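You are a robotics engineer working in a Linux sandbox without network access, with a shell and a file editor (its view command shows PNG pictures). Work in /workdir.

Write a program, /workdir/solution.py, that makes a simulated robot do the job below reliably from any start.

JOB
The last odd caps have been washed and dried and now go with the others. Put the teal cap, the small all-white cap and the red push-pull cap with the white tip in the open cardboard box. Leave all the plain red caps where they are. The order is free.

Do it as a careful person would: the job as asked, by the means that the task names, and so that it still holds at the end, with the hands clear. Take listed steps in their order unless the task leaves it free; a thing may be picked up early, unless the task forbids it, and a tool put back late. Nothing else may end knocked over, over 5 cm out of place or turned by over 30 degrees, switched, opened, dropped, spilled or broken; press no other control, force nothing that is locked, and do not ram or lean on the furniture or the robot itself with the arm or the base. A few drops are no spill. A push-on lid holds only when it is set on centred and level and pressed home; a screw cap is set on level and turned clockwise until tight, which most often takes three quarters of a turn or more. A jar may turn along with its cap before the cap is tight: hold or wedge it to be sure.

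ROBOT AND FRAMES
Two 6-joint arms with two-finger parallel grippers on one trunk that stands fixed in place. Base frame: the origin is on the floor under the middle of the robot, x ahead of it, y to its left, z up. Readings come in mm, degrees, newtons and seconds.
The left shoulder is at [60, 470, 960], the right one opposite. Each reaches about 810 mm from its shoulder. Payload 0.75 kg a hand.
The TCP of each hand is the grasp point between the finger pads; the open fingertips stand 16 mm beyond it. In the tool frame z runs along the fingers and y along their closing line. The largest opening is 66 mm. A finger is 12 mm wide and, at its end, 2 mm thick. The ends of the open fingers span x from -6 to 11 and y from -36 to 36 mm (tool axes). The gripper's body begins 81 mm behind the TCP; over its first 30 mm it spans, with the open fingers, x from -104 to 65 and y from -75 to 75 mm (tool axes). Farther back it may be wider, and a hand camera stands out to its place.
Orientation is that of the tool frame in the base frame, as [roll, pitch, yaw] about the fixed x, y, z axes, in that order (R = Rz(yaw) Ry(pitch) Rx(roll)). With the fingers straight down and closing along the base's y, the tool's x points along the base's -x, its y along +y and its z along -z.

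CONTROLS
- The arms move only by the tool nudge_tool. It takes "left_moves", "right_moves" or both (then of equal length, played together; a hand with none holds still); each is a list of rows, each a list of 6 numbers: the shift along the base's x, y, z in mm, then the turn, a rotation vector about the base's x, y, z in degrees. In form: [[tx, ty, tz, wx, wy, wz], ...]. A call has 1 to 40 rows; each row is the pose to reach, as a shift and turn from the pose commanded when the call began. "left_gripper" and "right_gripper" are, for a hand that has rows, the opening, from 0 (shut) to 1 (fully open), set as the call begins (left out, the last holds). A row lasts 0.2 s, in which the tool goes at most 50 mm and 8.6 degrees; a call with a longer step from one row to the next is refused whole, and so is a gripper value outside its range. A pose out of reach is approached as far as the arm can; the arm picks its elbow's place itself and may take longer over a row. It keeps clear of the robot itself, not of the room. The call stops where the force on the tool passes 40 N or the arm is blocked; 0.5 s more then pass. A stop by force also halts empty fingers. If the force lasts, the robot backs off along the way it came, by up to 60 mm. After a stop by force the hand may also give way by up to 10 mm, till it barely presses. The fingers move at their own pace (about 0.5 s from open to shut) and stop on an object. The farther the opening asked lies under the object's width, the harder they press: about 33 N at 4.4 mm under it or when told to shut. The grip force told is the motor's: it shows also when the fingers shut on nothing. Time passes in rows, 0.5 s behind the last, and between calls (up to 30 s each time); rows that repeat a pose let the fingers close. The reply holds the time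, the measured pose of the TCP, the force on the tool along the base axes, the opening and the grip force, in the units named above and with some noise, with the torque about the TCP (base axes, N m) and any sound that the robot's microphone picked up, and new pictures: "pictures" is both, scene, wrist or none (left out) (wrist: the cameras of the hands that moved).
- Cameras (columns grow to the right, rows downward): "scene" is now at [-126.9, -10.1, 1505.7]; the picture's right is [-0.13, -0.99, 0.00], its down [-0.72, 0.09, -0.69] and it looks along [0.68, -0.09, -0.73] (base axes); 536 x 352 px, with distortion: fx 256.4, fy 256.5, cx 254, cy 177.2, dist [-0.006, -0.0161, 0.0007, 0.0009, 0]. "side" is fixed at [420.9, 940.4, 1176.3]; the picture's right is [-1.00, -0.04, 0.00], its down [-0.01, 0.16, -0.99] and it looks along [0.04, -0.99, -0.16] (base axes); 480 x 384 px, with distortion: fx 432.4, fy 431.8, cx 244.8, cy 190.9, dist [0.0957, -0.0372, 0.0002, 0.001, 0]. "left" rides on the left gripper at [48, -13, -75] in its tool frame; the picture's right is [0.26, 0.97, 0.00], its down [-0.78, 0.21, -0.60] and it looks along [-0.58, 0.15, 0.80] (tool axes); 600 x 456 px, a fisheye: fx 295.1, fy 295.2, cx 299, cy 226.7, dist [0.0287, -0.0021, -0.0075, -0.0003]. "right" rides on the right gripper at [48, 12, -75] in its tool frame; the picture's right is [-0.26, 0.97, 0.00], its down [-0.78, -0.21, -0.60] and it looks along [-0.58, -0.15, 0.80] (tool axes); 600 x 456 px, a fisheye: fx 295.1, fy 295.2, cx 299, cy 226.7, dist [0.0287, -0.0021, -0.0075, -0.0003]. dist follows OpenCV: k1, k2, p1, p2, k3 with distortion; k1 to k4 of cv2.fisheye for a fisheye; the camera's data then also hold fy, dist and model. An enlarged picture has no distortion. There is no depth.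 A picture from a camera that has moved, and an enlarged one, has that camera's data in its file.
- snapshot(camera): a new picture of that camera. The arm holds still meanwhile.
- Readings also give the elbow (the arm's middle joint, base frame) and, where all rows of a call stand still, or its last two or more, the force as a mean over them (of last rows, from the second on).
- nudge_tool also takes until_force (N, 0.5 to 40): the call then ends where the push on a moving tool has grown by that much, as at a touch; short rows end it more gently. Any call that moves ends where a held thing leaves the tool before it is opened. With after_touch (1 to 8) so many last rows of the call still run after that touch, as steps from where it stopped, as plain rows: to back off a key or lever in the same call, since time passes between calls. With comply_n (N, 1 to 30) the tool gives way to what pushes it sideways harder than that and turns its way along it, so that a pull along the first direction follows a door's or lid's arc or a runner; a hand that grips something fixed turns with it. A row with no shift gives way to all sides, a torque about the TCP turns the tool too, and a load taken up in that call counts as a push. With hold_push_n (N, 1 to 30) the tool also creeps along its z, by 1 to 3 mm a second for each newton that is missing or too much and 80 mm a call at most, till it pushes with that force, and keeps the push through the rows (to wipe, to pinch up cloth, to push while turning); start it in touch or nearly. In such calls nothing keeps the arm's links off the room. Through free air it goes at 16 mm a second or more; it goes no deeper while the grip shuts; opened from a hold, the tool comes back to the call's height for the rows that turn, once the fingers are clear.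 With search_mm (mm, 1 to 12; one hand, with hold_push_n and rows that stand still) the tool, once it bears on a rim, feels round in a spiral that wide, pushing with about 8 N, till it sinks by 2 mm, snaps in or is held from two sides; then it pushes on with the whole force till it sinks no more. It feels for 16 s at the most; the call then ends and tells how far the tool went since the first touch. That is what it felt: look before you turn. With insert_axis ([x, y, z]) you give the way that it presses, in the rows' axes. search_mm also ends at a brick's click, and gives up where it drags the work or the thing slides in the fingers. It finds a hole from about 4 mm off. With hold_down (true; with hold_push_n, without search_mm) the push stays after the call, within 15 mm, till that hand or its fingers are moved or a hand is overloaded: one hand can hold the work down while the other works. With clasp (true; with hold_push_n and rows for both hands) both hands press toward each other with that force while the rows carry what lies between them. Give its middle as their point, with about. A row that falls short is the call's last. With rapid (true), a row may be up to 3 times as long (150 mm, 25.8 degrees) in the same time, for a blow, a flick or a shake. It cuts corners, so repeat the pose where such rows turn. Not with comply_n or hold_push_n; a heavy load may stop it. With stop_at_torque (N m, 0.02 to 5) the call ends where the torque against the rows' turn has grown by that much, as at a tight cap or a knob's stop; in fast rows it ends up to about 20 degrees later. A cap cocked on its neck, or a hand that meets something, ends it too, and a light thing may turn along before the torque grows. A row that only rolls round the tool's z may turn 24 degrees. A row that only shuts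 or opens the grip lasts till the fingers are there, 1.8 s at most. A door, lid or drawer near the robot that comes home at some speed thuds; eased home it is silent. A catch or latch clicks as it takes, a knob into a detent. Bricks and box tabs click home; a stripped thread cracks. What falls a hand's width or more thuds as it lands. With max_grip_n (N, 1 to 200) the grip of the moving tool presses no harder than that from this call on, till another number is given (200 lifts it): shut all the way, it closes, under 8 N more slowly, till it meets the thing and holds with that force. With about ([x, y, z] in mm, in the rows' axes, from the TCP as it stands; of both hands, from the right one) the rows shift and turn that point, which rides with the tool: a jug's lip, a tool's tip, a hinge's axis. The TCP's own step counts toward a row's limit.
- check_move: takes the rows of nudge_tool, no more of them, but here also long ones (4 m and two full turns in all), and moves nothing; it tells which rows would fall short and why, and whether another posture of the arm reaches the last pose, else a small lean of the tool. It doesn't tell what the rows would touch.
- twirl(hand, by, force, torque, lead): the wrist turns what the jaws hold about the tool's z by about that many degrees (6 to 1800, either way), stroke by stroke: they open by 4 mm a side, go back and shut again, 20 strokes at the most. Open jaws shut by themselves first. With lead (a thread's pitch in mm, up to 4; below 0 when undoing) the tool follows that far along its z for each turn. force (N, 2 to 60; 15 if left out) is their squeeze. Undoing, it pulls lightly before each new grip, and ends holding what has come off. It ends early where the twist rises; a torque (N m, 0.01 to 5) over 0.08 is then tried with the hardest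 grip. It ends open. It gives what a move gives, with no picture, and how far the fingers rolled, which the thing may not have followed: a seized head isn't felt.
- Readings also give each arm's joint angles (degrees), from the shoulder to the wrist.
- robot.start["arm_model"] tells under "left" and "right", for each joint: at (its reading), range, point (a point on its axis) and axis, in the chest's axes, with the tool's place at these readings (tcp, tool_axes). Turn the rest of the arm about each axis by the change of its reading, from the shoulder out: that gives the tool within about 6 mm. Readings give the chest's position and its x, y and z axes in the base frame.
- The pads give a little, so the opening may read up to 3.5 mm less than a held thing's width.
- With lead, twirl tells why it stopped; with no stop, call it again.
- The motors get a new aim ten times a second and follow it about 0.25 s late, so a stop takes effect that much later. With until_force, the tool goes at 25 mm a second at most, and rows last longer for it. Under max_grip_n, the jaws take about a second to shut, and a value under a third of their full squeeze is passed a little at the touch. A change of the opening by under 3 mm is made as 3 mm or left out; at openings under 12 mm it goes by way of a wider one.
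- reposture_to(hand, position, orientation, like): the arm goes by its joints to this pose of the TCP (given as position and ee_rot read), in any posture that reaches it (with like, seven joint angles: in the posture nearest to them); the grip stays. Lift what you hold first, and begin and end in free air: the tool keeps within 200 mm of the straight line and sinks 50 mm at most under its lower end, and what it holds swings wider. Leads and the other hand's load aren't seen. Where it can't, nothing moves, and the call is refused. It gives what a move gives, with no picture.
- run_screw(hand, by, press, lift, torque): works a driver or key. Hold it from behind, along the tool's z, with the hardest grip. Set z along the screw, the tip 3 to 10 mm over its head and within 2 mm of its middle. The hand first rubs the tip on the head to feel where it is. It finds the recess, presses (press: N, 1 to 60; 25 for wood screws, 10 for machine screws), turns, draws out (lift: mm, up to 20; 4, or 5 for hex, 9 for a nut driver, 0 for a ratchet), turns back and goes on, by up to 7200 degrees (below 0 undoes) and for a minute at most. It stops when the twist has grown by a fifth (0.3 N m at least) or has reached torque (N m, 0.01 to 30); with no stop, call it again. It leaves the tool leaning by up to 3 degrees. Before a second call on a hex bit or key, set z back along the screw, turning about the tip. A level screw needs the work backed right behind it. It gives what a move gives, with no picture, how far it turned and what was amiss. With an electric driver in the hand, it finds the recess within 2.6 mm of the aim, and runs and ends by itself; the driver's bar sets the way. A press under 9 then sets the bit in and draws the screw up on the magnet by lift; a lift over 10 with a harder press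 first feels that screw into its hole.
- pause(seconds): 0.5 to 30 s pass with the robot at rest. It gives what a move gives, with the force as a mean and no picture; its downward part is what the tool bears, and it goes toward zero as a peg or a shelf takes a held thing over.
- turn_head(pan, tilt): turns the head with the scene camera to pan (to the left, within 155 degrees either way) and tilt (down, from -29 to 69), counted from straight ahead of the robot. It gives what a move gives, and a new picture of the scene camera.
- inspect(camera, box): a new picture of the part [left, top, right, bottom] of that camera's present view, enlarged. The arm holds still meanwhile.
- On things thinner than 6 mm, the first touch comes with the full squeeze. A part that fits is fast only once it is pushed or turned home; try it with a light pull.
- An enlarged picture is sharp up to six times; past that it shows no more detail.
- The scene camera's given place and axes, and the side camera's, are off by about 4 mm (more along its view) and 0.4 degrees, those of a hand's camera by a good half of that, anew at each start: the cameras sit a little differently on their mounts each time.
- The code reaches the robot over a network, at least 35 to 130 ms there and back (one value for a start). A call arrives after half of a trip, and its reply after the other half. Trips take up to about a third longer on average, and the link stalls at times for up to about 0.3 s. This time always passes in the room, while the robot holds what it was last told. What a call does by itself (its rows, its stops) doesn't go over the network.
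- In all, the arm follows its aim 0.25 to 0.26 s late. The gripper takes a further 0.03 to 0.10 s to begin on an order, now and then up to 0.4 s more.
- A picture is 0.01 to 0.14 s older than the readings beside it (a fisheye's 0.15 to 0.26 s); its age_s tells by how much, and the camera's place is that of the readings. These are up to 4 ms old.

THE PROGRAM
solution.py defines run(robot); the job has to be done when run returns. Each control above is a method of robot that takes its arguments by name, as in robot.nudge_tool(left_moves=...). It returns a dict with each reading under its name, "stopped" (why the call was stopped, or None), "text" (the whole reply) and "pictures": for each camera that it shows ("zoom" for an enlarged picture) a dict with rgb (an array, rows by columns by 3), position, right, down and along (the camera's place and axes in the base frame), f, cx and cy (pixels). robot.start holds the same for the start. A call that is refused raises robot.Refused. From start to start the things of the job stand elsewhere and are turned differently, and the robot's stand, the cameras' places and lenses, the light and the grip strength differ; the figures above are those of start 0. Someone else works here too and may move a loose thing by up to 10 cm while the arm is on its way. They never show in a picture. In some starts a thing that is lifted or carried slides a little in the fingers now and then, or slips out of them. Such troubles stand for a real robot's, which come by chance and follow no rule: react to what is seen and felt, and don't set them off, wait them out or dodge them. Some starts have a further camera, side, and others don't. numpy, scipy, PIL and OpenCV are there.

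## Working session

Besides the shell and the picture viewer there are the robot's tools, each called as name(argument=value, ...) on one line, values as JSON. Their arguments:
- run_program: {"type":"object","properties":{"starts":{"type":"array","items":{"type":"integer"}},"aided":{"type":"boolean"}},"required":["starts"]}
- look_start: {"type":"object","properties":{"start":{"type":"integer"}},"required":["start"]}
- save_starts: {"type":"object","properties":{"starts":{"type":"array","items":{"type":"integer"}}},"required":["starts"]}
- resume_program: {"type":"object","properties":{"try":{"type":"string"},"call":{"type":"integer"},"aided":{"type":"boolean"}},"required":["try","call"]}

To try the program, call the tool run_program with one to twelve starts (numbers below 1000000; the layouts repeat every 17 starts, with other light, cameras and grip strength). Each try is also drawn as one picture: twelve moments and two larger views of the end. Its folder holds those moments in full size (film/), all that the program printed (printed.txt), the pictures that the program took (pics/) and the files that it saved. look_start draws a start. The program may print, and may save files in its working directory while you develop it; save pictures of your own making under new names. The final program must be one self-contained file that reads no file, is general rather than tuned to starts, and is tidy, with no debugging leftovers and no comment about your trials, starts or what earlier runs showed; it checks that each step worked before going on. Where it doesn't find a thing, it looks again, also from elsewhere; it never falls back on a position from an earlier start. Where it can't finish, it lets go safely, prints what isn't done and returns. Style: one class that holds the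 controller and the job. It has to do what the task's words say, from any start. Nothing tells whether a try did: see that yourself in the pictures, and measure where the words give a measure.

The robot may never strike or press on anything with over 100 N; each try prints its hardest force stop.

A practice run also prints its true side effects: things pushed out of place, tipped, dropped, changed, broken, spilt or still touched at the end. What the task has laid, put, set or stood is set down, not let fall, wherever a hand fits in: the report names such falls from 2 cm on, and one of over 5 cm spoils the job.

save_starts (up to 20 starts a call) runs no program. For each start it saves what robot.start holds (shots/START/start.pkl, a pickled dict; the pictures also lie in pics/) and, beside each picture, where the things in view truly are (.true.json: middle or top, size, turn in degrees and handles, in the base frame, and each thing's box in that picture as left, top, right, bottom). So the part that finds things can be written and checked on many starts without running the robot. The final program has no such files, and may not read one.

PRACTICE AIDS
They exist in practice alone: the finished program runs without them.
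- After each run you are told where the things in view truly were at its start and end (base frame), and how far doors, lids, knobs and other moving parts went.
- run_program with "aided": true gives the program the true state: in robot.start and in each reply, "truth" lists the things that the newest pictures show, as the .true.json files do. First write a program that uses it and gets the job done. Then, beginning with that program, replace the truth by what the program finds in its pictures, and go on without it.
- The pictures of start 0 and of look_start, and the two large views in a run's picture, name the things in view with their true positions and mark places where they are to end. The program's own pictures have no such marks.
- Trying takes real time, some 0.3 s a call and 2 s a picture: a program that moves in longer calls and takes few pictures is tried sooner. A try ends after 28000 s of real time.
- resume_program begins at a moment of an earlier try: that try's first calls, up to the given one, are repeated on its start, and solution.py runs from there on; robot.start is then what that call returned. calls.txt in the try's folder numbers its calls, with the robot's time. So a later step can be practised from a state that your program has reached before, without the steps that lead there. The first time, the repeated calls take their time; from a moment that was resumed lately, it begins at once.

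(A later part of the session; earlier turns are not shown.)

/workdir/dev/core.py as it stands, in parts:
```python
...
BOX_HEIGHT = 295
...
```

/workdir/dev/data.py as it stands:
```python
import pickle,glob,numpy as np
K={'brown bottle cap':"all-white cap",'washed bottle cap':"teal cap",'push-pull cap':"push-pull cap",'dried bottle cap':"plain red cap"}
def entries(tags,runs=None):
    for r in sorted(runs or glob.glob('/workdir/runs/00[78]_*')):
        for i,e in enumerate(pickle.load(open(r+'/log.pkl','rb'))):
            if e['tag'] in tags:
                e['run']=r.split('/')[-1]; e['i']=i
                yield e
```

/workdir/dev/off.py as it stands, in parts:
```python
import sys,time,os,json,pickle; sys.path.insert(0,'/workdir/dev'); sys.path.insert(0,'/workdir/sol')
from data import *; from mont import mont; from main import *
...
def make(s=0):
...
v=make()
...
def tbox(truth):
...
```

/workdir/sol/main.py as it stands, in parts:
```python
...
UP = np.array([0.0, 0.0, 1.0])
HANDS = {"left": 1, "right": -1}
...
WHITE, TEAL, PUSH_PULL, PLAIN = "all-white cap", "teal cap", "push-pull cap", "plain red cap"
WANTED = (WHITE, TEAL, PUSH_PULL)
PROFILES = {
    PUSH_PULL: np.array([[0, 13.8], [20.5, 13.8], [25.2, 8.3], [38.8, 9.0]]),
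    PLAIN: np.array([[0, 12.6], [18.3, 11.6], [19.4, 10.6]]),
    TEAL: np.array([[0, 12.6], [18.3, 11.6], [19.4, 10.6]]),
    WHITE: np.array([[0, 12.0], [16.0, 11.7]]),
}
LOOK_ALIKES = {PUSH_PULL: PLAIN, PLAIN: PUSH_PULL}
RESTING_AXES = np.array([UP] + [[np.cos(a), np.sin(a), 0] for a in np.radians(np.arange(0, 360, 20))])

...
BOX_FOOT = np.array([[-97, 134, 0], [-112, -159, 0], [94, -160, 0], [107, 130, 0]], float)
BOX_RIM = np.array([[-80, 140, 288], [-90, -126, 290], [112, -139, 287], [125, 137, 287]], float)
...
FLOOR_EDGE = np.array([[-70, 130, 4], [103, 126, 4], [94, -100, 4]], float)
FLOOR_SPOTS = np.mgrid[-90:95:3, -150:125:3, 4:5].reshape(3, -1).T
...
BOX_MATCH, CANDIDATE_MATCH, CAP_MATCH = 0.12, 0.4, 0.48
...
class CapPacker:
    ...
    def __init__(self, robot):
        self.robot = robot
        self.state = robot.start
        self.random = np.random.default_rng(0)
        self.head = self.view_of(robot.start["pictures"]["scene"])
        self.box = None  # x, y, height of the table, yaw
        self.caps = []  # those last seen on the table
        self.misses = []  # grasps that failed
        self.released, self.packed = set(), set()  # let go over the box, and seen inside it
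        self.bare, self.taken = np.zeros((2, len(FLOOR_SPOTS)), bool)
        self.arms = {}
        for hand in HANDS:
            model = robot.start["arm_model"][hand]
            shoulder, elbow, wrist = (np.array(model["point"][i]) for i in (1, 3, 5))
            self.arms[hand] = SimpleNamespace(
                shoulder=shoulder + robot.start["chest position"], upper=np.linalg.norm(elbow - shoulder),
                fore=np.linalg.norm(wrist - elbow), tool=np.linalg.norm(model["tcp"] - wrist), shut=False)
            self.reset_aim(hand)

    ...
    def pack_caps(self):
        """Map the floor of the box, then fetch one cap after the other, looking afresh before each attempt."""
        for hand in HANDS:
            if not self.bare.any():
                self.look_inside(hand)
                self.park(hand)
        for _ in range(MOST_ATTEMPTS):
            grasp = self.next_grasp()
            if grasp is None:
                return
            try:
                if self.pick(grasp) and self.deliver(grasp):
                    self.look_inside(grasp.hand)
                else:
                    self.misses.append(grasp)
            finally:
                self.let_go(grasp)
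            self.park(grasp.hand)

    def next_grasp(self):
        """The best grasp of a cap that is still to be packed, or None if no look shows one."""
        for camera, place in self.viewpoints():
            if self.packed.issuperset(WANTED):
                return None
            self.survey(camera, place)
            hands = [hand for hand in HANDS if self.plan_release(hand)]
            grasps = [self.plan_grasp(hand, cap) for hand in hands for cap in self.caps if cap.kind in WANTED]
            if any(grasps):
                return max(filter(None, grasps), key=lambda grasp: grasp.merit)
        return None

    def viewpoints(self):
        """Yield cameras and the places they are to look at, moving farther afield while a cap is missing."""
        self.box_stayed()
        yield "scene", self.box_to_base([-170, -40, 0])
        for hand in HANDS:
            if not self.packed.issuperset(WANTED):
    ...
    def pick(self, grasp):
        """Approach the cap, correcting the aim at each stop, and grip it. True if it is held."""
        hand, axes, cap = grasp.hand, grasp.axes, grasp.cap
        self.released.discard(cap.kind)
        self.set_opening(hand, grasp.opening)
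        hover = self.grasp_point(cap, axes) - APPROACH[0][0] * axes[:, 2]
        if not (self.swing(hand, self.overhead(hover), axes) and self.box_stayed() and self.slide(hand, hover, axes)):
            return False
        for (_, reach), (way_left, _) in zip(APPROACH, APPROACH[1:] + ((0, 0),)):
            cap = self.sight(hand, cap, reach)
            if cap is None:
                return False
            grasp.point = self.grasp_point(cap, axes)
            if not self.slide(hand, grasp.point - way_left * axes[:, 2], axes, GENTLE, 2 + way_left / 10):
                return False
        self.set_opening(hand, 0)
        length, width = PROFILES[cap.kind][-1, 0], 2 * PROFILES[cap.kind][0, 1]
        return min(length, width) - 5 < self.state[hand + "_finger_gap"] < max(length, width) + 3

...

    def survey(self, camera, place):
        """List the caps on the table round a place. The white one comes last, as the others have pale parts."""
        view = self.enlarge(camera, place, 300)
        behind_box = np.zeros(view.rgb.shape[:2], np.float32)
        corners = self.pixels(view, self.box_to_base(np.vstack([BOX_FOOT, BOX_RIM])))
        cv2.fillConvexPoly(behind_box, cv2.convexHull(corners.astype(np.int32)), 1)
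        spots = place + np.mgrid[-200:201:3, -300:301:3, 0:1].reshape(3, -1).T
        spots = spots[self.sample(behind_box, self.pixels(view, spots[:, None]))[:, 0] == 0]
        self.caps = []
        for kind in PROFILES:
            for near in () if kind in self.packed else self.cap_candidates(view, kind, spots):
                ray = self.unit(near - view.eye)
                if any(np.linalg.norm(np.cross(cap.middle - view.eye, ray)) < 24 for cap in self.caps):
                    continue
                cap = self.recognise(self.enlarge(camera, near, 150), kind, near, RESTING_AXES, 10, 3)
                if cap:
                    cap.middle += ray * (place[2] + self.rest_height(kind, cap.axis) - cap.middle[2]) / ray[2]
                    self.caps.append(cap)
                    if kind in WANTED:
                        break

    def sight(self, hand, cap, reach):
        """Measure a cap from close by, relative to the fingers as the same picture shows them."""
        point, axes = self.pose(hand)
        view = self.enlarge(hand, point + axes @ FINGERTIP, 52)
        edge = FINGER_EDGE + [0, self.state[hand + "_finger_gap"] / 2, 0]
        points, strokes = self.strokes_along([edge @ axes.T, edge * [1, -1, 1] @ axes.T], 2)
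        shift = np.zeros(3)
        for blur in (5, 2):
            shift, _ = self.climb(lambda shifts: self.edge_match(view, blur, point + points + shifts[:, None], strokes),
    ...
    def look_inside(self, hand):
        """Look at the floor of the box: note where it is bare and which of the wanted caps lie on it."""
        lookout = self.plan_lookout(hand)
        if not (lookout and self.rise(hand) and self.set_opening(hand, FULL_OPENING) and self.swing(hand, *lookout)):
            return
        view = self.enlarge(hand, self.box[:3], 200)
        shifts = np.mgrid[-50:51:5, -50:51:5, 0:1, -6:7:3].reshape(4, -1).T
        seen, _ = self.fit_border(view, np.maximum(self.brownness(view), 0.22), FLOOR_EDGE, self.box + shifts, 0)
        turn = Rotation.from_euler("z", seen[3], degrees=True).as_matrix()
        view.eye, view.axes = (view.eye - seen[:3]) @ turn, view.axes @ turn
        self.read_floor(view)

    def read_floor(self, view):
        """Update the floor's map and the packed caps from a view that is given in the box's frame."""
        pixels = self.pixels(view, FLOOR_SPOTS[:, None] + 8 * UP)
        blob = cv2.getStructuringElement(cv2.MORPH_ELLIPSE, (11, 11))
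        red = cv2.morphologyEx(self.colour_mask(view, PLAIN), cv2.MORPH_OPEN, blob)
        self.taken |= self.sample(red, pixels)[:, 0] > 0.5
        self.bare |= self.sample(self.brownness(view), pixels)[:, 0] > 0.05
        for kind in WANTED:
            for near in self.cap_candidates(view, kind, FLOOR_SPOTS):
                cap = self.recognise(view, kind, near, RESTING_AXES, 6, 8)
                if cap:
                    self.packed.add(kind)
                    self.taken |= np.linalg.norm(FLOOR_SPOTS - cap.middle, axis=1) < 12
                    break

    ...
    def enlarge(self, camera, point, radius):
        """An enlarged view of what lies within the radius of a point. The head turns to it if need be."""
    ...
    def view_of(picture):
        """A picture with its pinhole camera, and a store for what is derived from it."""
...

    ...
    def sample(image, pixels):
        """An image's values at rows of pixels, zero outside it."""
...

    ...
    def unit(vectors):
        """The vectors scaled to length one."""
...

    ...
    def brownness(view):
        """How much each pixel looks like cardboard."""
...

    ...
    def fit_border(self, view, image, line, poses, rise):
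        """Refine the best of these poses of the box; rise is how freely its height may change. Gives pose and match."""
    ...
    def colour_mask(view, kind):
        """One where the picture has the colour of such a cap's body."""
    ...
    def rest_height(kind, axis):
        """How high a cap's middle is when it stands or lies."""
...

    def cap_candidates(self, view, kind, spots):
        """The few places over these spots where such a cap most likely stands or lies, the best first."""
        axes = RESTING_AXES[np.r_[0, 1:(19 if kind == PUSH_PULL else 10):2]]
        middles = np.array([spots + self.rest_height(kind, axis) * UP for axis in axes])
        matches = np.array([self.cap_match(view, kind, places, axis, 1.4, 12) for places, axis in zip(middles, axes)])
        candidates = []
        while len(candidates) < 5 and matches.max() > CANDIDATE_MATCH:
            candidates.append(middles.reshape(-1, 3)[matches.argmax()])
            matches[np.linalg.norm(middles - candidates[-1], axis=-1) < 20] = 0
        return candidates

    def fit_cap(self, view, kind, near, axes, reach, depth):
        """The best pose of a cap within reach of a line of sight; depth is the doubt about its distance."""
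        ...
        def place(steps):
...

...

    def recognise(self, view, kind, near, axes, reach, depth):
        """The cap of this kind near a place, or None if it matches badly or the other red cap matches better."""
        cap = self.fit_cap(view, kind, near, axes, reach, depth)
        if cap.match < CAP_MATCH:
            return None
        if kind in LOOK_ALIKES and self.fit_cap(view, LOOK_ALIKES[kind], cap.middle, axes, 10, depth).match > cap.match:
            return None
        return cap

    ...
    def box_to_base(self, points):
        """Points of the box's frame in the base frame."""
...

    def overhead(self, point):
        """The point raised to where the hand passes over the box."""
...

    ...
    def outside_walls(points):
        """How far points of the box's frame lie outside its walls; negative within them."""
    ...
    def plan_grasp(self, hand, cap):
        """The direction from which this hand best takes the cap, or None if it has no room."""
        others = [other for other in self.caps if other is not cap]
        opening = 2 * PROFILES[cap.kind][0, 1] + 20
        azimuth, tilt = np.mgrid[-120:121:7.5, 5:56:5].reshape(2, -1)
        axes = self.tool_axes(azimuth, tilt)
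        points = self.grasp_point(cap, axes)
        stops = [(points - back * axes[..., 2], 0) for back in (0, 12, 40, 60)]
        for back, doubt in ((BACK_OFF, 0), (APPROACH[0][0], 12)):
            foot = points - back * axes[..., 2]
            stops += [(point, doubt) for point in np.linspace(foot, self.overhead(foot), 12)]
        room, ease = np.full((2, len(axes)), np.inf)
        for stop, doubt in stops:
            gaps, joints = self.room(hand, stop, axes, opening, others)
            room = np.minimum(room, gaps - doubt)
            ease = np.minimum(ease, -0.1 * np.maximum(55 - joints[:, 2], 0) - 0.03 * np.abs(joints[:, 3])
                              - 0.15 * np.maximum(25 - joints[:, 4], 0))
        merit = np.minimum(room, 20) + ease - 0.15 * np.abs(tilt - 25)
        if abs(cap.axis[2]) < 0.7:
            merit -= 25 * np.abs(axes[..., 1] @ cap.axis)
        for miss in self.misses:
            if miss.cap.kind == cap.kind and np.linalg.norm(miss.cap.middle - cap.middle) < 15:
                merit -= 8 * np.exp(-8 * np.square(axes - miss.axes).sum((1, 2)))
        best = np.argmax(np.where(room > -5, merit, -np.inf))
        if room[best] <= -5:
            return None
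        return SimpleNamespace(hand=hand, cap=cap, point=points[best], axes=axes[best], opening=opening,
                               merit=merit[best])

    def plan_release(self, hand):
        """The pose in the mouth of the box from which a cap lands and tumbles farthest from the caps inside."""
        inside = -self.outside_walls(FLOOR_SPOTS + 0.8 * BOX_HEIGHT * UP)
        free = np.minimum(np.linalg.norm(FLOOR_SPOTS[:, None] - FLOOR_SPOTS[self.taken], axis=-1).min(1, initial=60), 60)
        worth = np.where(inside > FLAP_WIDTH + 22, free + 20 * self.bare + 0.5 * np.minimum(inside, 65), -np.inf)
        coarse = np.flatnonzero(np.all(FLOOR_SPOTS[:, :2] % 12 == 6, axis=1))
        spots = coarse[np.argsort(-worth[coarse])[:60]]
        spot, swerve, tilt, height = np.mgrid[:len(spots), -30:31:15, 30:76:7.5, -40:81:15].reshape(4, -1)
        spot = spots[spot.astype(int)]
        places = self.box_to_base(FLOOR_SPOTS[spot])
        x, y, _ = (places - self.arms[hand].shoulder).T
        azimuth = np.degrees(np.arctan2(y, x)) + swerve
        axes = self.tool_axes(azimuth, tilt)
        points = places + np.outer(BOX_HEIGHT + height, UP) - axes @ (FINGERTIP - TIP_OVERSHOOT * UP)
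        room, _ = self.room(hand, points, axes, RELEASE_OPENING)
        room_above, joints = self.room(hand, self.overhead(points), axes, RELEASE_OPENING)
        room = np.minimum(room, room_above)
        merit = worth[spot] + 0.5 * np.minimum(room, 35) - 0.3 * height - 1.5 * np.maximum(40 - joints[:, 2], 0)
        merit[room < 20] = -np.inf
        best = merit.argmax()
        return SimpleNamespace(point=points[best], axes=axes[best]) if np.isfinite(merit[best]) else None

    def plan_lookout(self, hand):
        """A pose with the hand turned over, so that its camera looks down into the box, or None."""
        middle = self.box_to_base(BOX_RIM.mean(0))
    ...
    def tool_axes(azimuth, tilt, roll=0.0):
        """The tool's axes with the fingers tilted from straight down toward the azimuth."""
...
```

View /workdir/pics/a.png

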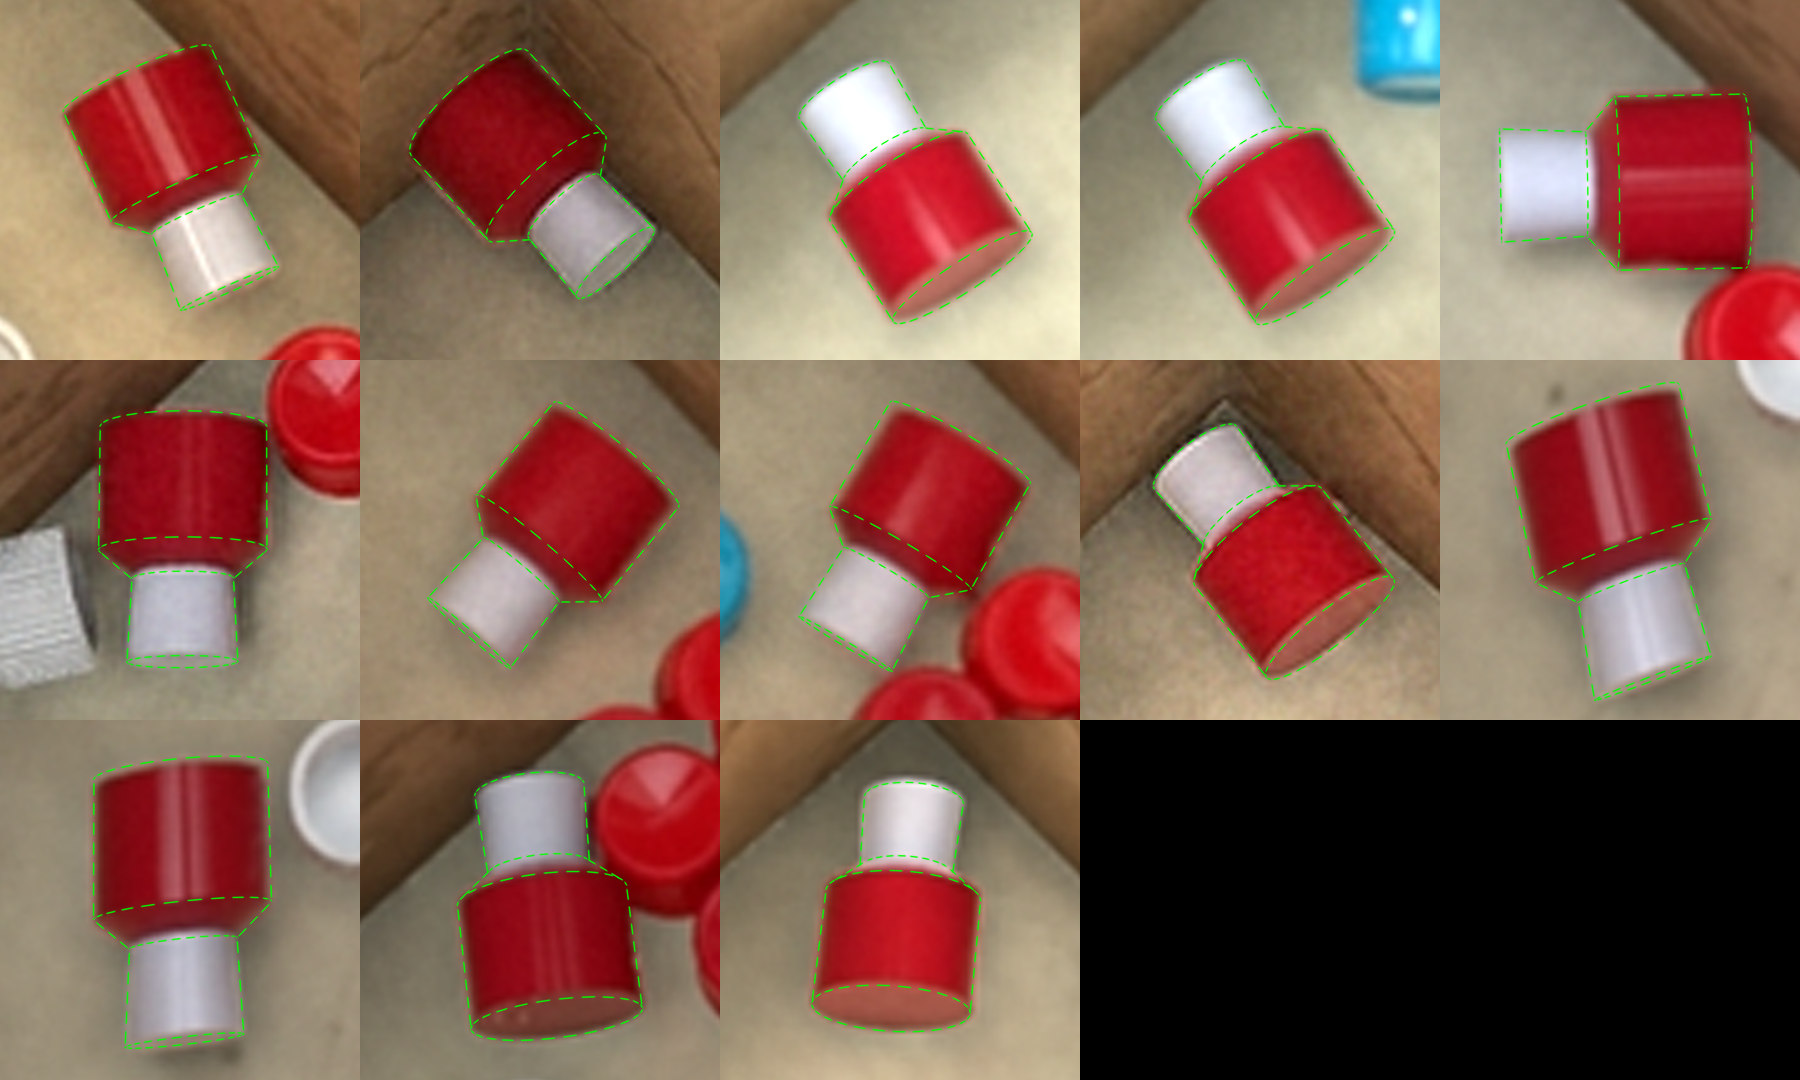

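```bash
cd /workdir && cat > dev/ed.py <<'E'
class Ed:
    def __init__(s,path='/workdir/sol/main.py'): s.path=path; s.t=open(path).read()
    def rep(s,a,b):
        assert s.t.count(a)==1,(s.t.count(a),a)
        s.t=s.t.replace(a,b)
    def fn(s,name,new):
        """replace a whole method"""
        import re
        m=re.search(r'(    @staticmethod\n)?    def %s\(.*?(?=\n\n    (def |@|#)|\n\n\n)'%name,s.t,re.S); assert m,name
        s.t=s.t[:m.start()]+new.strip('\n')+s.t[m.end():]
    def save(s): open(s.path,'w').write(s.t)
E
python - <<'E'
import sys; sys.path.insert(0,'/workdir/dev')
from ed import Ed
e=Ed()
e.rep('LOOK_ALIKES = {PUSH_PULL: PLAIN, PLAIN: PUSH_PULL}\n','')
e.fn('survey','''
    def survey(self, camera, place):
        """List the caps on the table round a place."""
        view = self.enlarge(camera, place, 300)
        behind_box = np.zeros(view.rgb.shape[:2], np.float32)
        corners = self.pixels(view, self.box_to_base(np.vstack([BOX_FOOT, BOX_RIM])))
        cv2.fillConvexPoly(behind_box, cv2.convexHull(corners.astype(np.int32)), 1)
        spots = place + np.mgrid[-200:201:3, -300:301:3, 0:1].reshape(3, -1).T
        spots = spots[self.sample(behind_box, self.pixels(view, spots[:, None]))[:, 0] == 0]
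        kinds = [kind for kind in PROFILES if kind not in self.packed]
        self.caps = self.find_caps(view, spots, kinds, lambda near: self.enlarge(camera, near, 150))
        self.lifted -= {cap.kind for cap in self.caps}

    def find_caps(self, view, spots, kinds, close_up):
        """The caps that rest on the spots, each checked in a close-up. Earlier kinds mask later ones."""
        caps = []
        for kind in kinds:
            for near in self.cap_candidates(view, kind, spots):
                ray = self.unit(near - view.eye)
                if any(np.linalg.norm(np.cross(cap.middle - view.eye, ray)) < 22 for cap in caps):
                    continue
                cap = self.recognise(close_up(near), kind, near, RESTING_AXES, 8, 5)
                if cap:
                    cap.middle += ray * (spots[0, 2] + self.rest_height(kind, cap.axis) - cap.middle[2]) / ray[2]
                    caps.append(cap)
                    if kind in WANTED:
                        break
        return caps
''')
e.fn('read_floor','''
    def read_floor(self, view):
        """Update the floor's map and the packed caps from a view that is given in the box's frame."""
        pixels = self.pixels(view, FLOOR_SPOTS[:, None] + 8 * UP)
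        blob = cv2.getStructuringElement(cv2.MORPH_ELLIPSE, (11, 11))
        red = cv2.morphologyEx(self.colour_mask(view, PLAIN), cv2.MORPH_OPEN, blob)
        self.taken |= self.sample(red, pixels)[:, 0] > 0.5
        self.bare |= self.sample(self.brownness(view), pixels)[:, 0] > 0.05
        for cap in self.find_caps(view, FLOOR_SPOTS, WANTED, lambda near: view):
            self.taken |= np.linalg.norm(FLOOR_SPOTS - cap.middle, axis=1) < 18
            self.packed |= self.lifted & {cap.kind}
''')
e.fn('recognise','''
    def recognise(self, view, kind, near, axes, reach, depth):
        """The cap of this kind near a place, or None. A push-pull cap must not look more like a plain one."""
        cap = self.fit_cap(view, kind, near, axes, reach, depth)
        if kind == PUSH_PULL and self.fit_cap(view, PLAIN, cap.middle, axes, 10, depth).match > cap.match + 0.14:
            return None
        return cap if cap.match > CAP_MATCH else None
''')
e.rep('WANTED = (WHITE, TEAL, PUSH_PULL)','WANTED = (PUSH_PULL, TEAL, WHITE)')
e.rep("axes = RESTING_AXES[np.r_[0, 1:(19 if kind == PUSH_PULL else 10):2]]","axes = RESTING_AXES if kind == PUSH_PULL else RESTING_AXES[:10]")
e.rep("self.released, self.packed = set(), set()  # let go over the box, and seen inside it","self.lifted, self.released, self.packed = set(), set(), set()  # taken up, let go over the box, seen in it")
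e.rep('''        length, width = PROFILES''','''        self.lifted.add(cap.kind)
        length, width = PROFILES''')
e.save()
E
cd dev && cat > t18.py <<'E'
from off import *
import collections
res=collections.defaultdict(list)
for e in entries(['insidez','strip','scenecap']):
    if e['run']=='008_start14': continue
    v=make(); view=v.view_of(e['pic']); v.box=tbox(e['truth']); t=time.time()
    allt={K[t_['name']]:np.array(t_['centre'],float) for t_ in e['truth'] if t_['name'] in K}
    if e['tag']=='insidez':
        shifts = np.mgrid[-50:51:5, -50:51:5, 0:1, -6:7:3].reshape(4, -1).T
        seen, _ = v.fit_border(view, np.maximum(v.brownness(view), 0.22), FLOOR_EDGE, v.box + shifts, 0)
        turn = Rotation.from_euler("z", seen[3], degrees=True).as_matrix()
        view.eye, view.axes = (view.eye - seen[:3]) @ turn, view.axes @ turn
        truth={k:p-v.box[:3] for k,p in allt.items() if v.outside_walls(p-v.box[:3])<0}
        caps=v.find_caps(view,FLOOR_SPOTS,WANTED,lambda n:view)
    elif e['tag']=='strip':
        truth={k:p for k,p in allt.items() if v.outside_walls(p-v.box[:3])>0}
        v.enlarge=lambda *a:view; v.survey('scene',v.box_to_base([-170,-40,0])); caps=v.caps
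    else:
        truth={k:p for k,p in allt.items() if v.outside_walls(p-v.box[:3])>0}
        caps=v.find_caps(view,np.mgrid[-150:150:3,-150:150:3,0:1].reshape(3,-1).T+e['at']*[1,1,0]+[0,0,720],PROFILES,lambda n:view)
        truth={k:p for k,p in truth.items() if np.all(np.abs(v.pixels(view,p)-[268,175])<[250,160])}
    for c in caps:
        ok=c.kind in truth and np.linalg.norm((c.middle-truth[c.kind])[:2])<16
        if c.kind==PLAIN and c.kind not in truth: ok=np.linalg.norm((c.middle-v.box[:3])[:2]-[-121,-275])<16
        res[e['tag'],c.kind,ok].append(round(c.match,2))
        if not ok: print('FALSE',e['run'],e['i'],e['tag'],c.kind,c.middle,round(c.match,2),truth)
    for k in truth:
        if not any(c.kind==k for c in caps): print('MISS',e['run'],e['i'],e['tag'],k,truth[k])
    res['time',e['tag'],True].append(round(time.time()-t,1))
for k in sorted(res): print(k,len(res[k]),np.percentile(res[k],[0,10,50,100]).round(2).tolist())
E
python t18.py
```

```text
FALSE 007_start3 25 strip all-white cap [526.4 150.5 732. ] 0.55 {'teal cap': array([384., -29., 730.])}
FALSE 007_start3 33 insidez teal cap [57.5 36.2 13.7] 0.81 {'all-white cap': array([89., 95., 16.]), 'push-pull cap': array([-17.,  68.,  23.])}
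FALSE 007_start3 35 strip all-white cap [526.1 150.5 732. ] 0.58 {}
FALSE 007_start9 13 insidez teal cap [-19.8  50.4  13.7] 0.79 {}
FALSE 007_start9 23 insidez teal cap [-19.7  44.8  13.7] 0.84 {'all-white cap': array([33., 23., 12.])}
FALSE 007_start9 25 strip all-white cap [483.5 147.5 732. ] 0.54 {'push-pull cap': array([ 403., -137.,  739.])}
FALSE 007_start9 29 strip all-white cap [482.7 147.4 732. ] 0.52 {'push-pull cap': array([376., -74., 739.])}
FALSE 007_start9 37 insidez teal cap [-19.8  49.4  13.7] 0.82 {'all-white cap': array([33., 23., 12.]), 'push-pull cap': array([82., 20., 18.])}
FALSE 007_start9 39 strip all-white cap [483.4 147.2 732. ] 0.54 {}
FALSE 008_start1 25 strip all-white cap [237.7 119.3 732. ] 0.51 {'teal cap': array([ 362., -133.,  730.]), 'push-pull cap': array([383., -77., 739.])}
FALSE 008_start1 33 insidez teal cap [26.9 38.6 16.6] 0.76 {'all-white cap': array([28., 18., 12.])}
MISS 008_start1 33 insidez all-white cap [28. 18. 12.]
FALSE 008_start1 35 strip all-white cap [237.6 119.4 732. ] 0.51 {'push-pull cap': array([383., -77., 739.])}
FALSE 008_start1 43 insidez teal cap [83.4 29.  13.7] 0.6 {'all-white cap': array([28., 18., 12.]), 'push-pull cap': array([ 91., 108.,  18.])}
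FALSE 008_start1 45 strip all-white cap [237.6 119.3 732. ] 0.51 {}
FALSE 008_start10 38 insidez teal cap [63.5 92.7 16.6] 0.74 {'push-pull cap': array([30., 93., 18.])}
FALSE 008_start11 13 insidez teal cap [-3.2 58.2 16.6] 0.8 {}
FALSE 008_start11 23 insidez teal cap [-11.1  81.7  16.6] 0.81 {'push-pull cap': array([77., 10., 18.])}
FALSE 008_start11 23 insidez all-white cap [54.2 -5.8 16. ] 0.48 {'push-pull cap': array([77., 10., 18.])}
FALSE 008_start11 33 insidez teal cap [-8.4 81.6 16.6] 0.78 {'all-white cap': array([88., 34., 16.]), 'push-pull cap': array([77., 10., 18.])}
FALSE 008_start11 35 strip all-white cap [463.7 100.8 732. ] 0.55 {}
FALSE 008_start12 3 scenecap teal cap [424.3 -53.  729.7] 0.51 {'all-white cap': array([430.,  90., 728.])}
FALSE 008_start12 4 scenecap all-white cap [435.1  89.  728. ] 0.49 {'teal cap': array([418., -52., 730.]), 'push-pull cap': array([ 393., -134.,  739.])}
FALSE 008_start12 25 strip all-white cap [538.2 154.8 732. ] 0.53 {'teal cap': array([418., -52., 730.])}
FALSE 008_start12 30 strip all-white cap [540.6 154.7 732. ] 0.51 {'teal cap': array([ 383., -106.,  730.])}
FALSE 008_start12 38 insidez teal cap [23.1 18.1 13.7] 0.6 {'all-white cap': array([41., 35., 12.]), 'push-pull cap': array([-13.,  52.,  23.])}
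FALSE 008_start12 40 strip all-white cap [538.1 154.9 732. ] 0.53 {}
FALSE 008_start15 15 strip all-white cap [277.4 135.7 732. ] 0.53 {'teal cap': array([346., -82., 730.]), 'push-pull cap': array([ 355., -131.,  739.])}
FALSE 008_start15 25 strip all-white cap [277.1 135.6 732. ] 0.58 {'teal cap': array([346., -82., 730.])}
FALSE 008_start15 33 insidez teal cap [34.7 26.4 13.7] 0.88 {'all-white cap': array([ 6., 62., 12.]), 'push-pull cap': array([66.,  3., 18.])}
FALSE 008_start15 35 strip all-white cap [277.1 135.7 732. ] 0.54 {}
FALSE 008_start16 3 scenecap teal cap [389.9 -91.4 729.7] 0.67 {'all-white cap': array([430.,  40., 728.])}
FALSE 008_start16 13 insidez teal cap [-27.5  66.4  13.7] 0.82 {}
FALSE 008_start16 23 insidez teal cap [-27.5  65.6  13.7] 0.85 {'all-white cap': array([48., 39., 12.])}
FALSE 008_start16 25 strip all-white cap [521.9 102.7 732. ] 0.6 {'push-pull cap': array([ 446., -117.,  739.])}
FALSE 008_start16 33 insidez teal cap [-26.3  67.   13.7] 0.82 {'all-white cap': array([51., 18., 12.]), 'push-pull cap': array([ 86., 101.,  18.])}
FALSE 008_start16 35 strip all-white cap [522.5 102.7 732. ] 0.58 {}
FALSE 008_start2 15 strip all-white cap [277.4 134.8 732. ] 0.59 {'teal cap': array([394., -29., 730.]), 'push-pull cap': array([379., -80., 739.])}
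FALSE 008_start2 21 strip all-white cap [277.7 134.7 732. ] 0.6 {'teal cap': array([394., -29., 730.]), 'push-pull cap': array([394., -80., 739.])}
FALSE 008_start2 29 insidez teal cap [20.4 80.1 13.7] 0.85 {'all-white cap': array([ 2., 50., 12.])}
FALSE 008_start2 31 strip all-white cap [277.5 134.8 732. ] 0.61 {'push-pull cap': array([394., -80., 739.])}
FALSE 008_start2 37 strip all-white cap [277.4 134.9 732. ] 0.55 {'push-pull cap': array([403., -90., 739.])}
FALSE 008_start2 43 strip all-white cap [277.4 134.9 732. ] 0.54 {'push-pull cap': array([ 416., -101.,  739.])}
FALSE 008_start2 49 strip all-white cap [276.7 134.5 732. ] 0.58 {'push-pull cap': array([ 430., -110.,  739.])}
FALSE 008_start5 15 strip all-white cap [517.3 150.3 732. ] 0.55 {'teal cap': array([453., -29., 730.]), 'push-pull cap': array([ 412., -117.,  739.])}
FALSE 008_start5 25 strip all-white cap [517.2 150.2 732. ] 0.56 {'teal cap': array([453., -29., 730.])}
FALSE 008_start5 33 insidez teal cap [-86.6 -65.   13.7] 0.83 {'all-white cap': array([30., 42., 12.]), 'push-pull cap': array([-2., 50., 18.])}
FALSE 008_start5 35 strip all-white cap [517.2 150.1 732. ] 0.57 {}
FALSE 008_start6 13 insidez teal cap [-22.7  54.4  13.7] 0.81 {}
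FALSE 008_start6 23 insidez teal cap [-22.3  50.5  13.7] 0.82 {'all-white cap': array([47., 31., 12.])}
FALSE 008_start6 25 strip all-white cap [319.9  75.5 732. ] 0.55 {'push-pull cap': array([447., -72., 739.])}
FALSE 008_start6 29 strip all-white cap [319.1  75.1 732. ] 0.56 {'push-pull cap': array([462.,  24., 739.])}
FALSE 008_start6 35 strip all-white cap [320.   75.5 732. ] 0.55 {'push-pull cap': array([469.,  16., 739.])}
FALSE 008_start6 43 insidez teal cap [-22.1  50.5  13.7] 0.82 {'all-white cap': array([49., 31., 12.]), 'push-pull cap': array([77.,  0., 18.])}
FALSE 008_start6 45 strip all-white cap [320.   75.5 732. ] 0.56 {}
FALSE 008_start7 25 strip all-white cap [327.  135.1 732. ] 0.52 {'teal cap': array([ 443., -124.,  730.])}
FALSE 008_start7 33 insidez teal cap [45.  51.8 13.7] 0.79 {'all-white cap': array([88., 99., 12.]), 'push-pull cap': array([-13.,  61.,  23.])}
FALSE 008_start7 35 strip all-white cap [327.  135.3 732. ] 0.51 {}
FALSE 008_start8 13 insidez teal cap [-31.   57.7  13.7] 0.79 {}
FALSE 008_start8 23 insidez teal cap [-32.7  56.7  13.7] 0.84 {'all-white cap': array([48., 33., 12.])}
FALSE 008_start8 25 strip all-white cap [328.3 135.6 732. ] 0.59 {'push-pull cap': array([ 457., -124.,  739.])}
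FALSE 008_start8 33 insidez teal cap [-31.1  57.   13.7] 0.79 {'all-white cap': array([48., 33., 12.]), 'push-pull cap': array([75., 97., 18.])}
FALSE 008_start8 35 strip all-white cap [328.3 135.6 732. ] 0.61 {}
('insidez', 'all-white cap', False) 1 [0.48, 0.48, 0.48, 0.48]
('insidez', 'all-white cap', np.True_) 25 [0.69, 0.79, 0.87, 0.9]
('insidez', 'push-pull cap', np.True_) 22 [0.58, 0.63, 0.76, 0.96]
('insidez', 'teal cap', False) 24 [0.6, 0.75, 0.81, 0.88]
('scenecap', 'all-white cap', False) 1 [0.49, 0.49, 0.49, 0.49]
('scenecap', 'all-white cap', np.True_) 20 [0.53, 0.67, 0.68, 0.73]
('scenecap', 'plain red cap', np.True_) 5 [0.48, 0.54, 0.82, 0.88]
('scenecap', 'push-pull cap', np.True_) 27 [0.75, 0.77, 0.78, 0.8]
('scenecap', 'teal cap', False) 2 [0.51, 0.53, 0.59, 0.67]
('scenecap', 'teal cap', np.True_) 31 [0.84, 0.86, 0.87, 0.9]
('strip', 'all-white cap', False) 34 [0.51, 0.51, 0.55, 0.61]
('strip', 'all-white cap', np.True_) 29 [0.57, 0.62, 0.68, 0.82]
('strip', 'plain red cap', np.True_) 63 [0.8, 0.83, 0.85, 0.88]
('strip', 'push-pull cap', np.True_) 38 [0.68, 0.73, 0.74, 0.76]
('strip', 'teal cap', np.True_) 31 [0.82, 0.84, 0.85, 0.88]
('time', 'insidez', True) 39 [0.2, 0.3, 0.5, 1.4]
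('time', 'scenecap', True) 39 [0.4, 0.4, 0.6, 0.8]
('time', 'strip', True) 63 [1.1, 1.2, 1.4, 1.5]
```

```bash
cd /workdir && sed -i 's/np.cross(cap.middle - view.eye, ray)) < 22 for cap/np.cross(cap.middle - view.eye, ray)) < 19 for cap/' sol/main.py && cd dev && cat > t19.py <<'E'
from off import *
def angles(R): return round(np.degrees(np.arctan2(R[1,2],R[0,2]))), round(np.degrees(np.arccos(-R[2,2])))
es=[e for e in entries(['insidez'],['/workdir/runs/008_start1'])]
v=make(); e=es[0]; v.box=e['box']; view=v.view_of(e['pic'])
shifts = np.mgrid[-50:51:5, -50:51:5, 0:1, -6:7:3].reshape(4, -1).T
seen, _ = v.fit_border(view, np.maximum(v.brownness(view), 0.22), FLOOR_EDGE, v.box + shifts, 0)
turn = Rotation.from_euler("z", seen[3], degrees=True).as_matrix()
view.eye, view.axes = (view.eye - seen[:3]) @ turn, view.axes @ turn
v.read_floor(view)
m=(v.bare*1+v.taken*2).reshape(62,-1)[::-1,::-1]
for r in m[::3]: print(''.join(' .#X'[c] for c in r))
for bx in (551,601,631):
  for by in (-45,5,55):
    v.box=np.array([bx,by,720,0.])
    for h in HANDS:
        t=time.time(); r=v.plan_release(h); t=time.time()-t; L=v.plan_lookout(h)
        s=f'{bx} {by} {h:5s} '
        if r:
            room,j=v.room(h,r.point,r.axes,46); room2,j2=v.room(h,v.overhead(r.point),r.axes,46)
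            s+=f'rel {r.point-v.box[:3]} {angles(r.axes)} room {room[0]:.0f} {room2[0]:.0f} elbow {j[0,2]:.0f} {j2[0,2]:.0f} t={t:.1f}'
        if L:
            room,j=v.room(h,*L,66); s+=f'  look {L[0]-v.box[:3]} {angles(L[1])} {room[0]:.0f} {j[0].round()}'
        print(s)
E
python t19.py
```

```text
............................................................................................
................................................................................######X.....
.............................................########.#######..#######.X###############X....
.............................................X######X################################.......
...............................................###X....###X....####X...####XX..########.....
.............................................#######..#######.X#######XX###############X....
.............................................X######X##########################X####X.......
...............................................####....X##X.....X#X....X###X.#########......
.............................................########X#######XX#######.XX#############......
..............................................######.X#########################XX##X........
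..............................................X####....X##X.....XXX....X##############......
............................................X#########################XX##############....  
.............................................X#####..########X############## ######X...     
............................................X#####......XX.....X###X...XX############    .  
...........................................X#######..#################.......XX####         
.............................................#####...X#######XX##############X   . .     .. 
......................................................X##X...######XX########               
....................................................#################.X##XX. .    .         
....................................................X#######.X###########.                  
....................................................................X#X.    .   ..          
.......................................................................  .                  
551 -45 left  rel [-23.4  68.9 342.5] (-29, 52) room 35 52 elbow 52 49 t=0.8  look [ -4.4  24.3 373. ] (-45, 55) 35 [ -45.   49.   32.   -0.   44. -160.]
551 -45 right rel [-23.3  50.9 342.5] (30, 52) room 33 50 elbow 44 40 t=0.3  look [ 16.8   3.  358. ] (40, 45) 44 [ 40.  48.  31.   0.  56. 160.]
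551 5 left  rel [  2.2  57.2 328.2] (-40, 45) room 29 60 elbow 50 43 t=0.4  look [ 16.8   3.  388. ] (-42, 60) 38 [ -42.   45.   39.    0.   36. -160.]
551 5 right rel [-22.8  48.7 356.6] (48, 60) room 34 37 elbow 38 38 t=0.3  look [ 16.8   3.  388. ] (43, 60) 38 [ 43.  48.  34.   0.  38. 160.]
551 55 left  rel [  2.5  55.3 328.8] (-21, 38) room 35 58 elbow 48 41 t=0.4  look [ 16.8   3.  358. ] (-39, 45) 44 [ -39.   45.   37.    0.   53. -160.]
551 55 right rel [-35.5  47.1 369.5] (51, 75) room 23 23 elbow 41 41 t=0.2  look [-17.9 -33.  358. ] (46, 50) 36 [ 46.  50.  31.   0.  49. 160.]
601 -45 left  rel [-24.5  69.1 356.6] (-26, 60) room 38 42 elbow 44 44 t=0.3  look [-42.2  57.1 358. ] (-43, 50) 41 [ -43.   48.   34.    0.   48. -160.]
601 -45 right rel [-23.3  49.2 356.6] (42, 60) room 34 37 elbow 39 38 t=0.3  look [  0.9  -9.2 373. ] (37, 55) 35 [ 37.  46.  36.   0.  42. 160.]
601 5 left  rel [-23.6  68.3 342.5] (-22, 52) room 36 53 elbow 50 47 t=0.3  look [-21.8  34.9 358. ] (-40, 50) 40 [ -40.   47.   36.    0.   47. -160.]
601 5 right rel [-24.2  47.7 369.5] (45, 75) room 23 23 elbow 39 39 t=0.2  look [-28.8 -36.  358. ] (41, 50) 38 [ 41.  47.  36.  -0.  47. 160.]
601 55 left  rel [-10.7  55.6 328.2] (-19, 45) room 29 58 elbow 47 40 t=0.3  look [  8.7   8.9 373. ] (-36, 55) 36 [ -36.   47.   36.    0.   42. -160.]
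601 55 right rel [-35.9  35.4 369.5] (48, 75) room 23 23 elbow 26 26 t=0.2  look [-48.6 -58.9 358. ] (43, 50) 41 [ 43.  48.  34.   0.  48. 160.]
631 -45 left  rel [-36.5  80.9 341.6] (-24, 60) room 33 48 elbow 44 41 t=0.2  look [-43.6  55.5 358. ] (-41, 55) 39 [ -41.   51.   31.    0.   43. -160.]
631 -45 right rel [-24.7  48.2 384.5] (41, 75) room 38 38 elbow 42 42 t=0.2  look [-23.7 -26.4 358. ] (36, 50) 39 [ 36.  48.  34.   0.  48. 160.]
631 5 left  rel [-23.   69.6 342.5] (-36, 52) room 33 50 elbow 43 39 t=0.5  look [-38.3  46.3 358. ] (-38, 50) 41 [ -38.   48.   34.    0.   48. -160.]
631 5 right rel [-36.4  47.8 369.5] (44, 75) room 23 23 elbow 31 31 t=0.2  look [-45.3 -47.5 358. ] (39, 50) 41 [ 39.  48.  34.   0.  48. 160.]
631 55 left  rel [-23.8  67.8 342.5] (-17, 52) room 37 53 elbow 52 48 t=0.3  look [-16.  26. 358.] (-35, 50) 41 [ -35.   48.   34.    0.   48. -160.]
631 55 right rel [-36.3  11.7 369.5] (45, 75) room 23 23 elbow 24 24 t=0.2  look [-50.2 -57.1 358. ] (42, 55) 37 [ 42.  52.  30.   0.  43. 160.]
```

```bash
cd /workdir && python - <<'E'
import sys; sys.path.insert(0,'/workdir/dev')
from ed import Ed
e=Ed()
e.rep("        self.bare, self.taken = np.zeros((2, len(FLOOR_SPOTS)), bool)\n","        self.floor_seen, self.floor_red = np.zeros((2, len(FLOOR_SPOTS)), bool)\n        self.landed = np.zeros((0, 3))  # where the packed caps lie, in the box's frame\n")
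e.rep("if not self.bare.any():","if not self.floor_seen.any():")
e.fn('read_floor','''
    def read_floor(self, view):
        """Update the floor's map and the packed caps from a view that is given in the box's frame."""
        pixels = self.pixels(view, FLOOR_SPOTS[:, None] + 8 * UP)
        blob = cv2.getStructuringElement(cv2.MORPH_ELLIPSE, (11, 11))
        red = cv2.morphologyEx(self.colour_mask(view, PLAIN), cv2.MORPH_OPEN, blob)
        self.floor_red |= self.sample(red, pixels)[:, 0] > 0.5
        self.floor_seen |= self.sample(self.brownness(view), pixels)[:, 0] > 0.08
        caps = self.find_caps(view, FLOOR_SPOTS, WANTED, lambda near: view)
        self.landed = np.reshape([cap.middle for cap in caps], (-1, 3))
        self.packed |= self.lifted & {cap.kind for cap in caps}
''')
e.fn('plan_release','''
    def plan_release(self, hand):
        """A pose at the mouth of the box, low and over floor that is far from the caps inside, or None."""
        coarse = np.all(FLOOR_SPOTS[:, :2] % 9 == 0, axis=1)
        spots = FLOOR_SPOTS[coarse]
        from_wall = -self.outside_walls(spots + 0.8 * BOX_HEIGHT * UP)
        from_red, from_landed = (np.linalg.norm(spots[:, None] - points, axis=-1).min(1, initial=enough)
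                                 for points, enough in ((FLOOR_SPOTS[self.floor_red], 75), (self.landed, 40)))
        worth = from_red + 0.6 * from_landed + 0.5 * np.minimum(from_wall, 65) + 20 * self.floor_seen[coarse]
        choice = np.flatnonzero(from_wall > FLAP_WIDTH + 22)
        choice = choice[np.argsort(-worth[choice])[:120]]
        rank, swerve, tilt, height = np.mgrid[:len(choice), -30:31:15, 30:76:7.5, -20:81:10].reshape(4, -1)
        spot = choice[rank.astype(int)]
        places = self.box_to_base(spots[spot] * [1, 1, 0])
        x, y, _ = (places - self.arms[hand].shoulder).T
        axes = self.tool_axes(np.degrees(np.arctan2(y, x)) + swerve, tilt)
        points = places + np.outer(BOX_HEIGHT + height, UP) - axes @ (FINGERTIP - TIP_OVERSHOOT * UP)
        room, _ = self.room(hand, points, axes, RELEASE_OPENING)
        room_above, joints = self.room(hand, self.overhead(points), axes, RELEASE_OPENING)
        room = np.minimum(room, room_above)
        merit = worth[spot] + 0.6 * np.minimum(room, 28) - 0.4 * height - 1.5 * np.maximum(38 - joints[:, 2], 0)
        best = np.argmax(np.where(room > 20, merit, -np.inf))
        return SimpleNamespace(point=points[best], axes=axes[best], merit=merit[best]) if room[best] > 20 else None
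''')
e.fn('next_grasp','''
    def next_grasp(self):
        """The best grasp of a cap that is still to be packed, or None if no look shows one."""
        for camera, place in self.viewpoints():
            self.survey(camera, place)
            caps = [cap for cap in self.caps if cap.kind in WANTED and len(self.misses_of(cap)) < 3]
            releases = {hand: self.plan_release(hand) for hand in HANDS if caps}
            grasps = [self.plan_grasp(hand, cap) for hand in releases if releases[hand] for cap in caps]
            if any(grasps):
                return max(filter(None, grasps), key=lambda grasp: grasp.merit + 0.2 * releases[grasp.hand].merit)
        return None

    def misses_of(self, cap):
        """The grasps that failed on this cap where it is now."""
        return [miss for miss in self.misses
                if miss.cap.kind == cap.kind and np.linalg.norm(miss.cap.middle - cap.middle) < 10]
''')
e.rep('''        for miss in self.misses:
            if miss.cap.kind == cap.kind and np.linalg.norm(miss.cap.middle - cap.middle) < 15:
                merit -= 8 * np.exp(-8 * np.square(axes - miss.axes).sum((1, 2)))
''','''        for miss in self.misses_of(cap):
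            merit -= 8 * np.exp(-4 * np.square(axes - miss.axes).sum((1, 2)))
''')
e.save()
E
cd dev && sed -i 's/v.bare\*1+v.taken\*2/v.floor_seen*1+v.floor_red*2/; s/^for r in m.*//' t19.py && python t19.py | cut -c1-100 && cat > t20.py <<'E'
from off import *
def angles(R): return round(np.degrees(np.arctan2(R[1,2],R[0,2]))), round(np.degrees(np.arccos(-R[2,2])))
for bx,by in ((551,5),(601,55)):
    v.box=np.array([bx,by,720,0.]); print(bx,by); t=time.time()
    for dx in (-13,-25,-45,-75,-115):
        s=''
        for y in (170,120,60,0,-60,-120,-190):
            x=np.interp(y,[-159,134],[-112,-97])+dx
            cap=SimpleNamespace(kind=TEAL,middle=v.box_to_base([x,y,10]),axis=UP); v.caps=[cap]
            gs=[g for g in (v.plan_grasp(h,cap) for h in HANDS) if g]
            if gs: g=max(gs,key=lambda g:g.merit); s+=f' | {g.hand[0]} {angles(g.axes)[0]:4d} {angles(g.axes)[1]:2d} m{g.merit:5.1f}'
            else: s+=' |      none       '
        print(f'{dx:4d}',s)
    print((time.time()-t)/35)
E
python t20.py
```

```text
551 -45 left  rel [-12.6  75.3 334.2] (-43, 45) room 29 52 elbow 45 39 t=0.7  look [ -4.4  24.3 373.
551 -45 right rel [ 49.2  64.5 330.5] (57, 75) room 24 36 elbow 43 39 t=0.6  look [ 16.8   3.  358. 
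551 5 left  rel [ 13.5  65.  324.2] (-23, 45) room 24 54 elbow 46 38 t=0.7  look [ 16.8   3.  388. ]
551 5 right rel [-23.3  65.9 361.6] (49, 68) room 27 27 elbow 42 42 t=0.5  look [ 16.8   3.  388. ] 
551 55 left  rel [ 15.6  65.8 324.8] (-50, 38) room 27 57 elbow 47 39 t=0.9  look [ 16.8   3.  358. 
551 55 right rel [-32.5  56.  370.5] (52, 75) room 24 24 elbow 36 36 t=0.4  look [-17.9 -33.  358. ]
601 -45 left  rel [-22.7  75.9 333.5] (-40, 52) room 23 50 elbow 43 37 t=0.5  look [-42.2  57.1 358.
601 -45 right rel [-25.1  68.1 361.6] (29, 68) room 29 29 elbow 38 38 t=0.5  look [  0.9  -9.2 373. 
601 5 left  rel [-22.   75.  334.2] (-37, 45) room 28 51 elbow 45 39 t=0.6  look [-21.8  34.9 358. ]
601 5 right rel [-33.1  65.5 370.5] (47, 75) room 24 24 elbow 35 35 t=0.4  look [-28.8 -36.  358. ] 
601 55 left  rel [-21.1  74.  334.8] (-33, 38) room 28 51 elbow 44 38 t=0.8  look [  8.7   8.9 373. 
601 55 right rel [-41.9  38.4 370.5] (48, 75) room 24 24 elbow 27 27 t=0.3  look [-48.6 -58.9 358. ]
631 -45 left  rel [-33.6  83.9 332.6] (-24, 60) room 24 47 elbow 46 40 t=0.4  look [-43.6  55.5 358.
631 -45 right rel [-24.6  66.1 370.5] (42, 75) room 24 24 elbow 39 39 t=0.4  look [-23.7 -26.4 358. 
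631 5 left  rel [-23.   75.5 333.5] (-35, 52) room 24 51 elbow 46 41 t=0.5  look [-38.3  46.3 358. ]
631 5 right rel [-33.3  56.8 370.5] (45, 75) room 24 24 elbow 25 25 t=0.3  look [-45.3 -47.5 358. ] 
631 55 left  rel [-22.2  74.6 334.2] (-32, 45) room 28 51 elbow 46 41 t=0.7  look [-16.  26. 358.] (
631 55 right rel [-42.2  11.7 370.5] (45, 75) room 24 24 elbow 27 27 t=0.3  look [-50.2 -57.1 358. ]
551 5
 -13  | l  -90 45 m  7.8 | l    0 45 m -4.9 | l    0 45 m -4.1 | l    0 45 m -4.6 | r    0 45 m -3.3 | r    0 45 m -3.3 | r   97 45 m 13.3
 -25  | l   -7 45 m 10.0 | l    0 45 m  7.1 | l    0 45 m  7.8 | l    0 45 m  7.6 | r    0 45 m  8.6 | r    0 45 m  8.6 | r   90 40 m 13.4
 -45  | l   22 40 m 15.9 | l   15 40 m 15.8 | l    8 40 m 16.0 | r   15 40 m 15.9 | r   -8 40 m 16.0 | r  -22 40 m 16.1 | r  -22 40 m 15.7
 -75  | l   45 25 m 19.0 | l   30 30 m 18.0 | l  -53 25 m 18.4 | l  -53 25 m 19.3 | r   53 25 m 18.4 | r  -22 30 m 18.0 | r  -53 25 m 19.1
-115  | l   53 25 m 19.1 | l   30 25 m 19.0 | l  -90 25 m 18.8 | r   60 25 m 19.2 | r   90 25 m 18.8 | r  -37 25 m 18.7 | r  -60 25 m 19.2
0.1441563333783831
601 55
 -13  | l  -90 45 m  8.1 | l    0 45 m -5.2 | l    0 45 m -4.4 | l    0 45 m -3.6 | r    0 45 m -5.5 | r    0 45 m -2.9 | r   97 45 m 13.5
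 -25  | l   -7 45 m  9.5 | l    0 45 m  6.7 | l    0 45 m  7.6 | l    0 45 m  8.3 | r    0 45 m  6.9 | r    0 45 m  9.0 | r   90 40 m 13.7
 -45  | l   22 40 m 15.7 | l   15 40 m 15.6 | l   15 40 m 16.0 | l    0 40 m 16.0 | l  -22 40 m 16.0 | r    0 40 m 15.9 | r  -22 40 m 16.0
 -75  | l   53 25 m 19.0 | l   38 30 m 18.0 | l  -53 25 m 18.0 | l  -53 25 m 19.2 | r   53 30 m 18.2 | r   45 25 m 18.9 | r  105 25 m 18.9
-115  | l   60 25 m 19.1 | l   45 25 m 19.0 | l   15 25 m 18.9 | l  -22 25 m 19.0 | r   53 25 m 19.1 | r   53 20 m 18.9 | r  -30 25 m 18.9
0.1360799993787493
```

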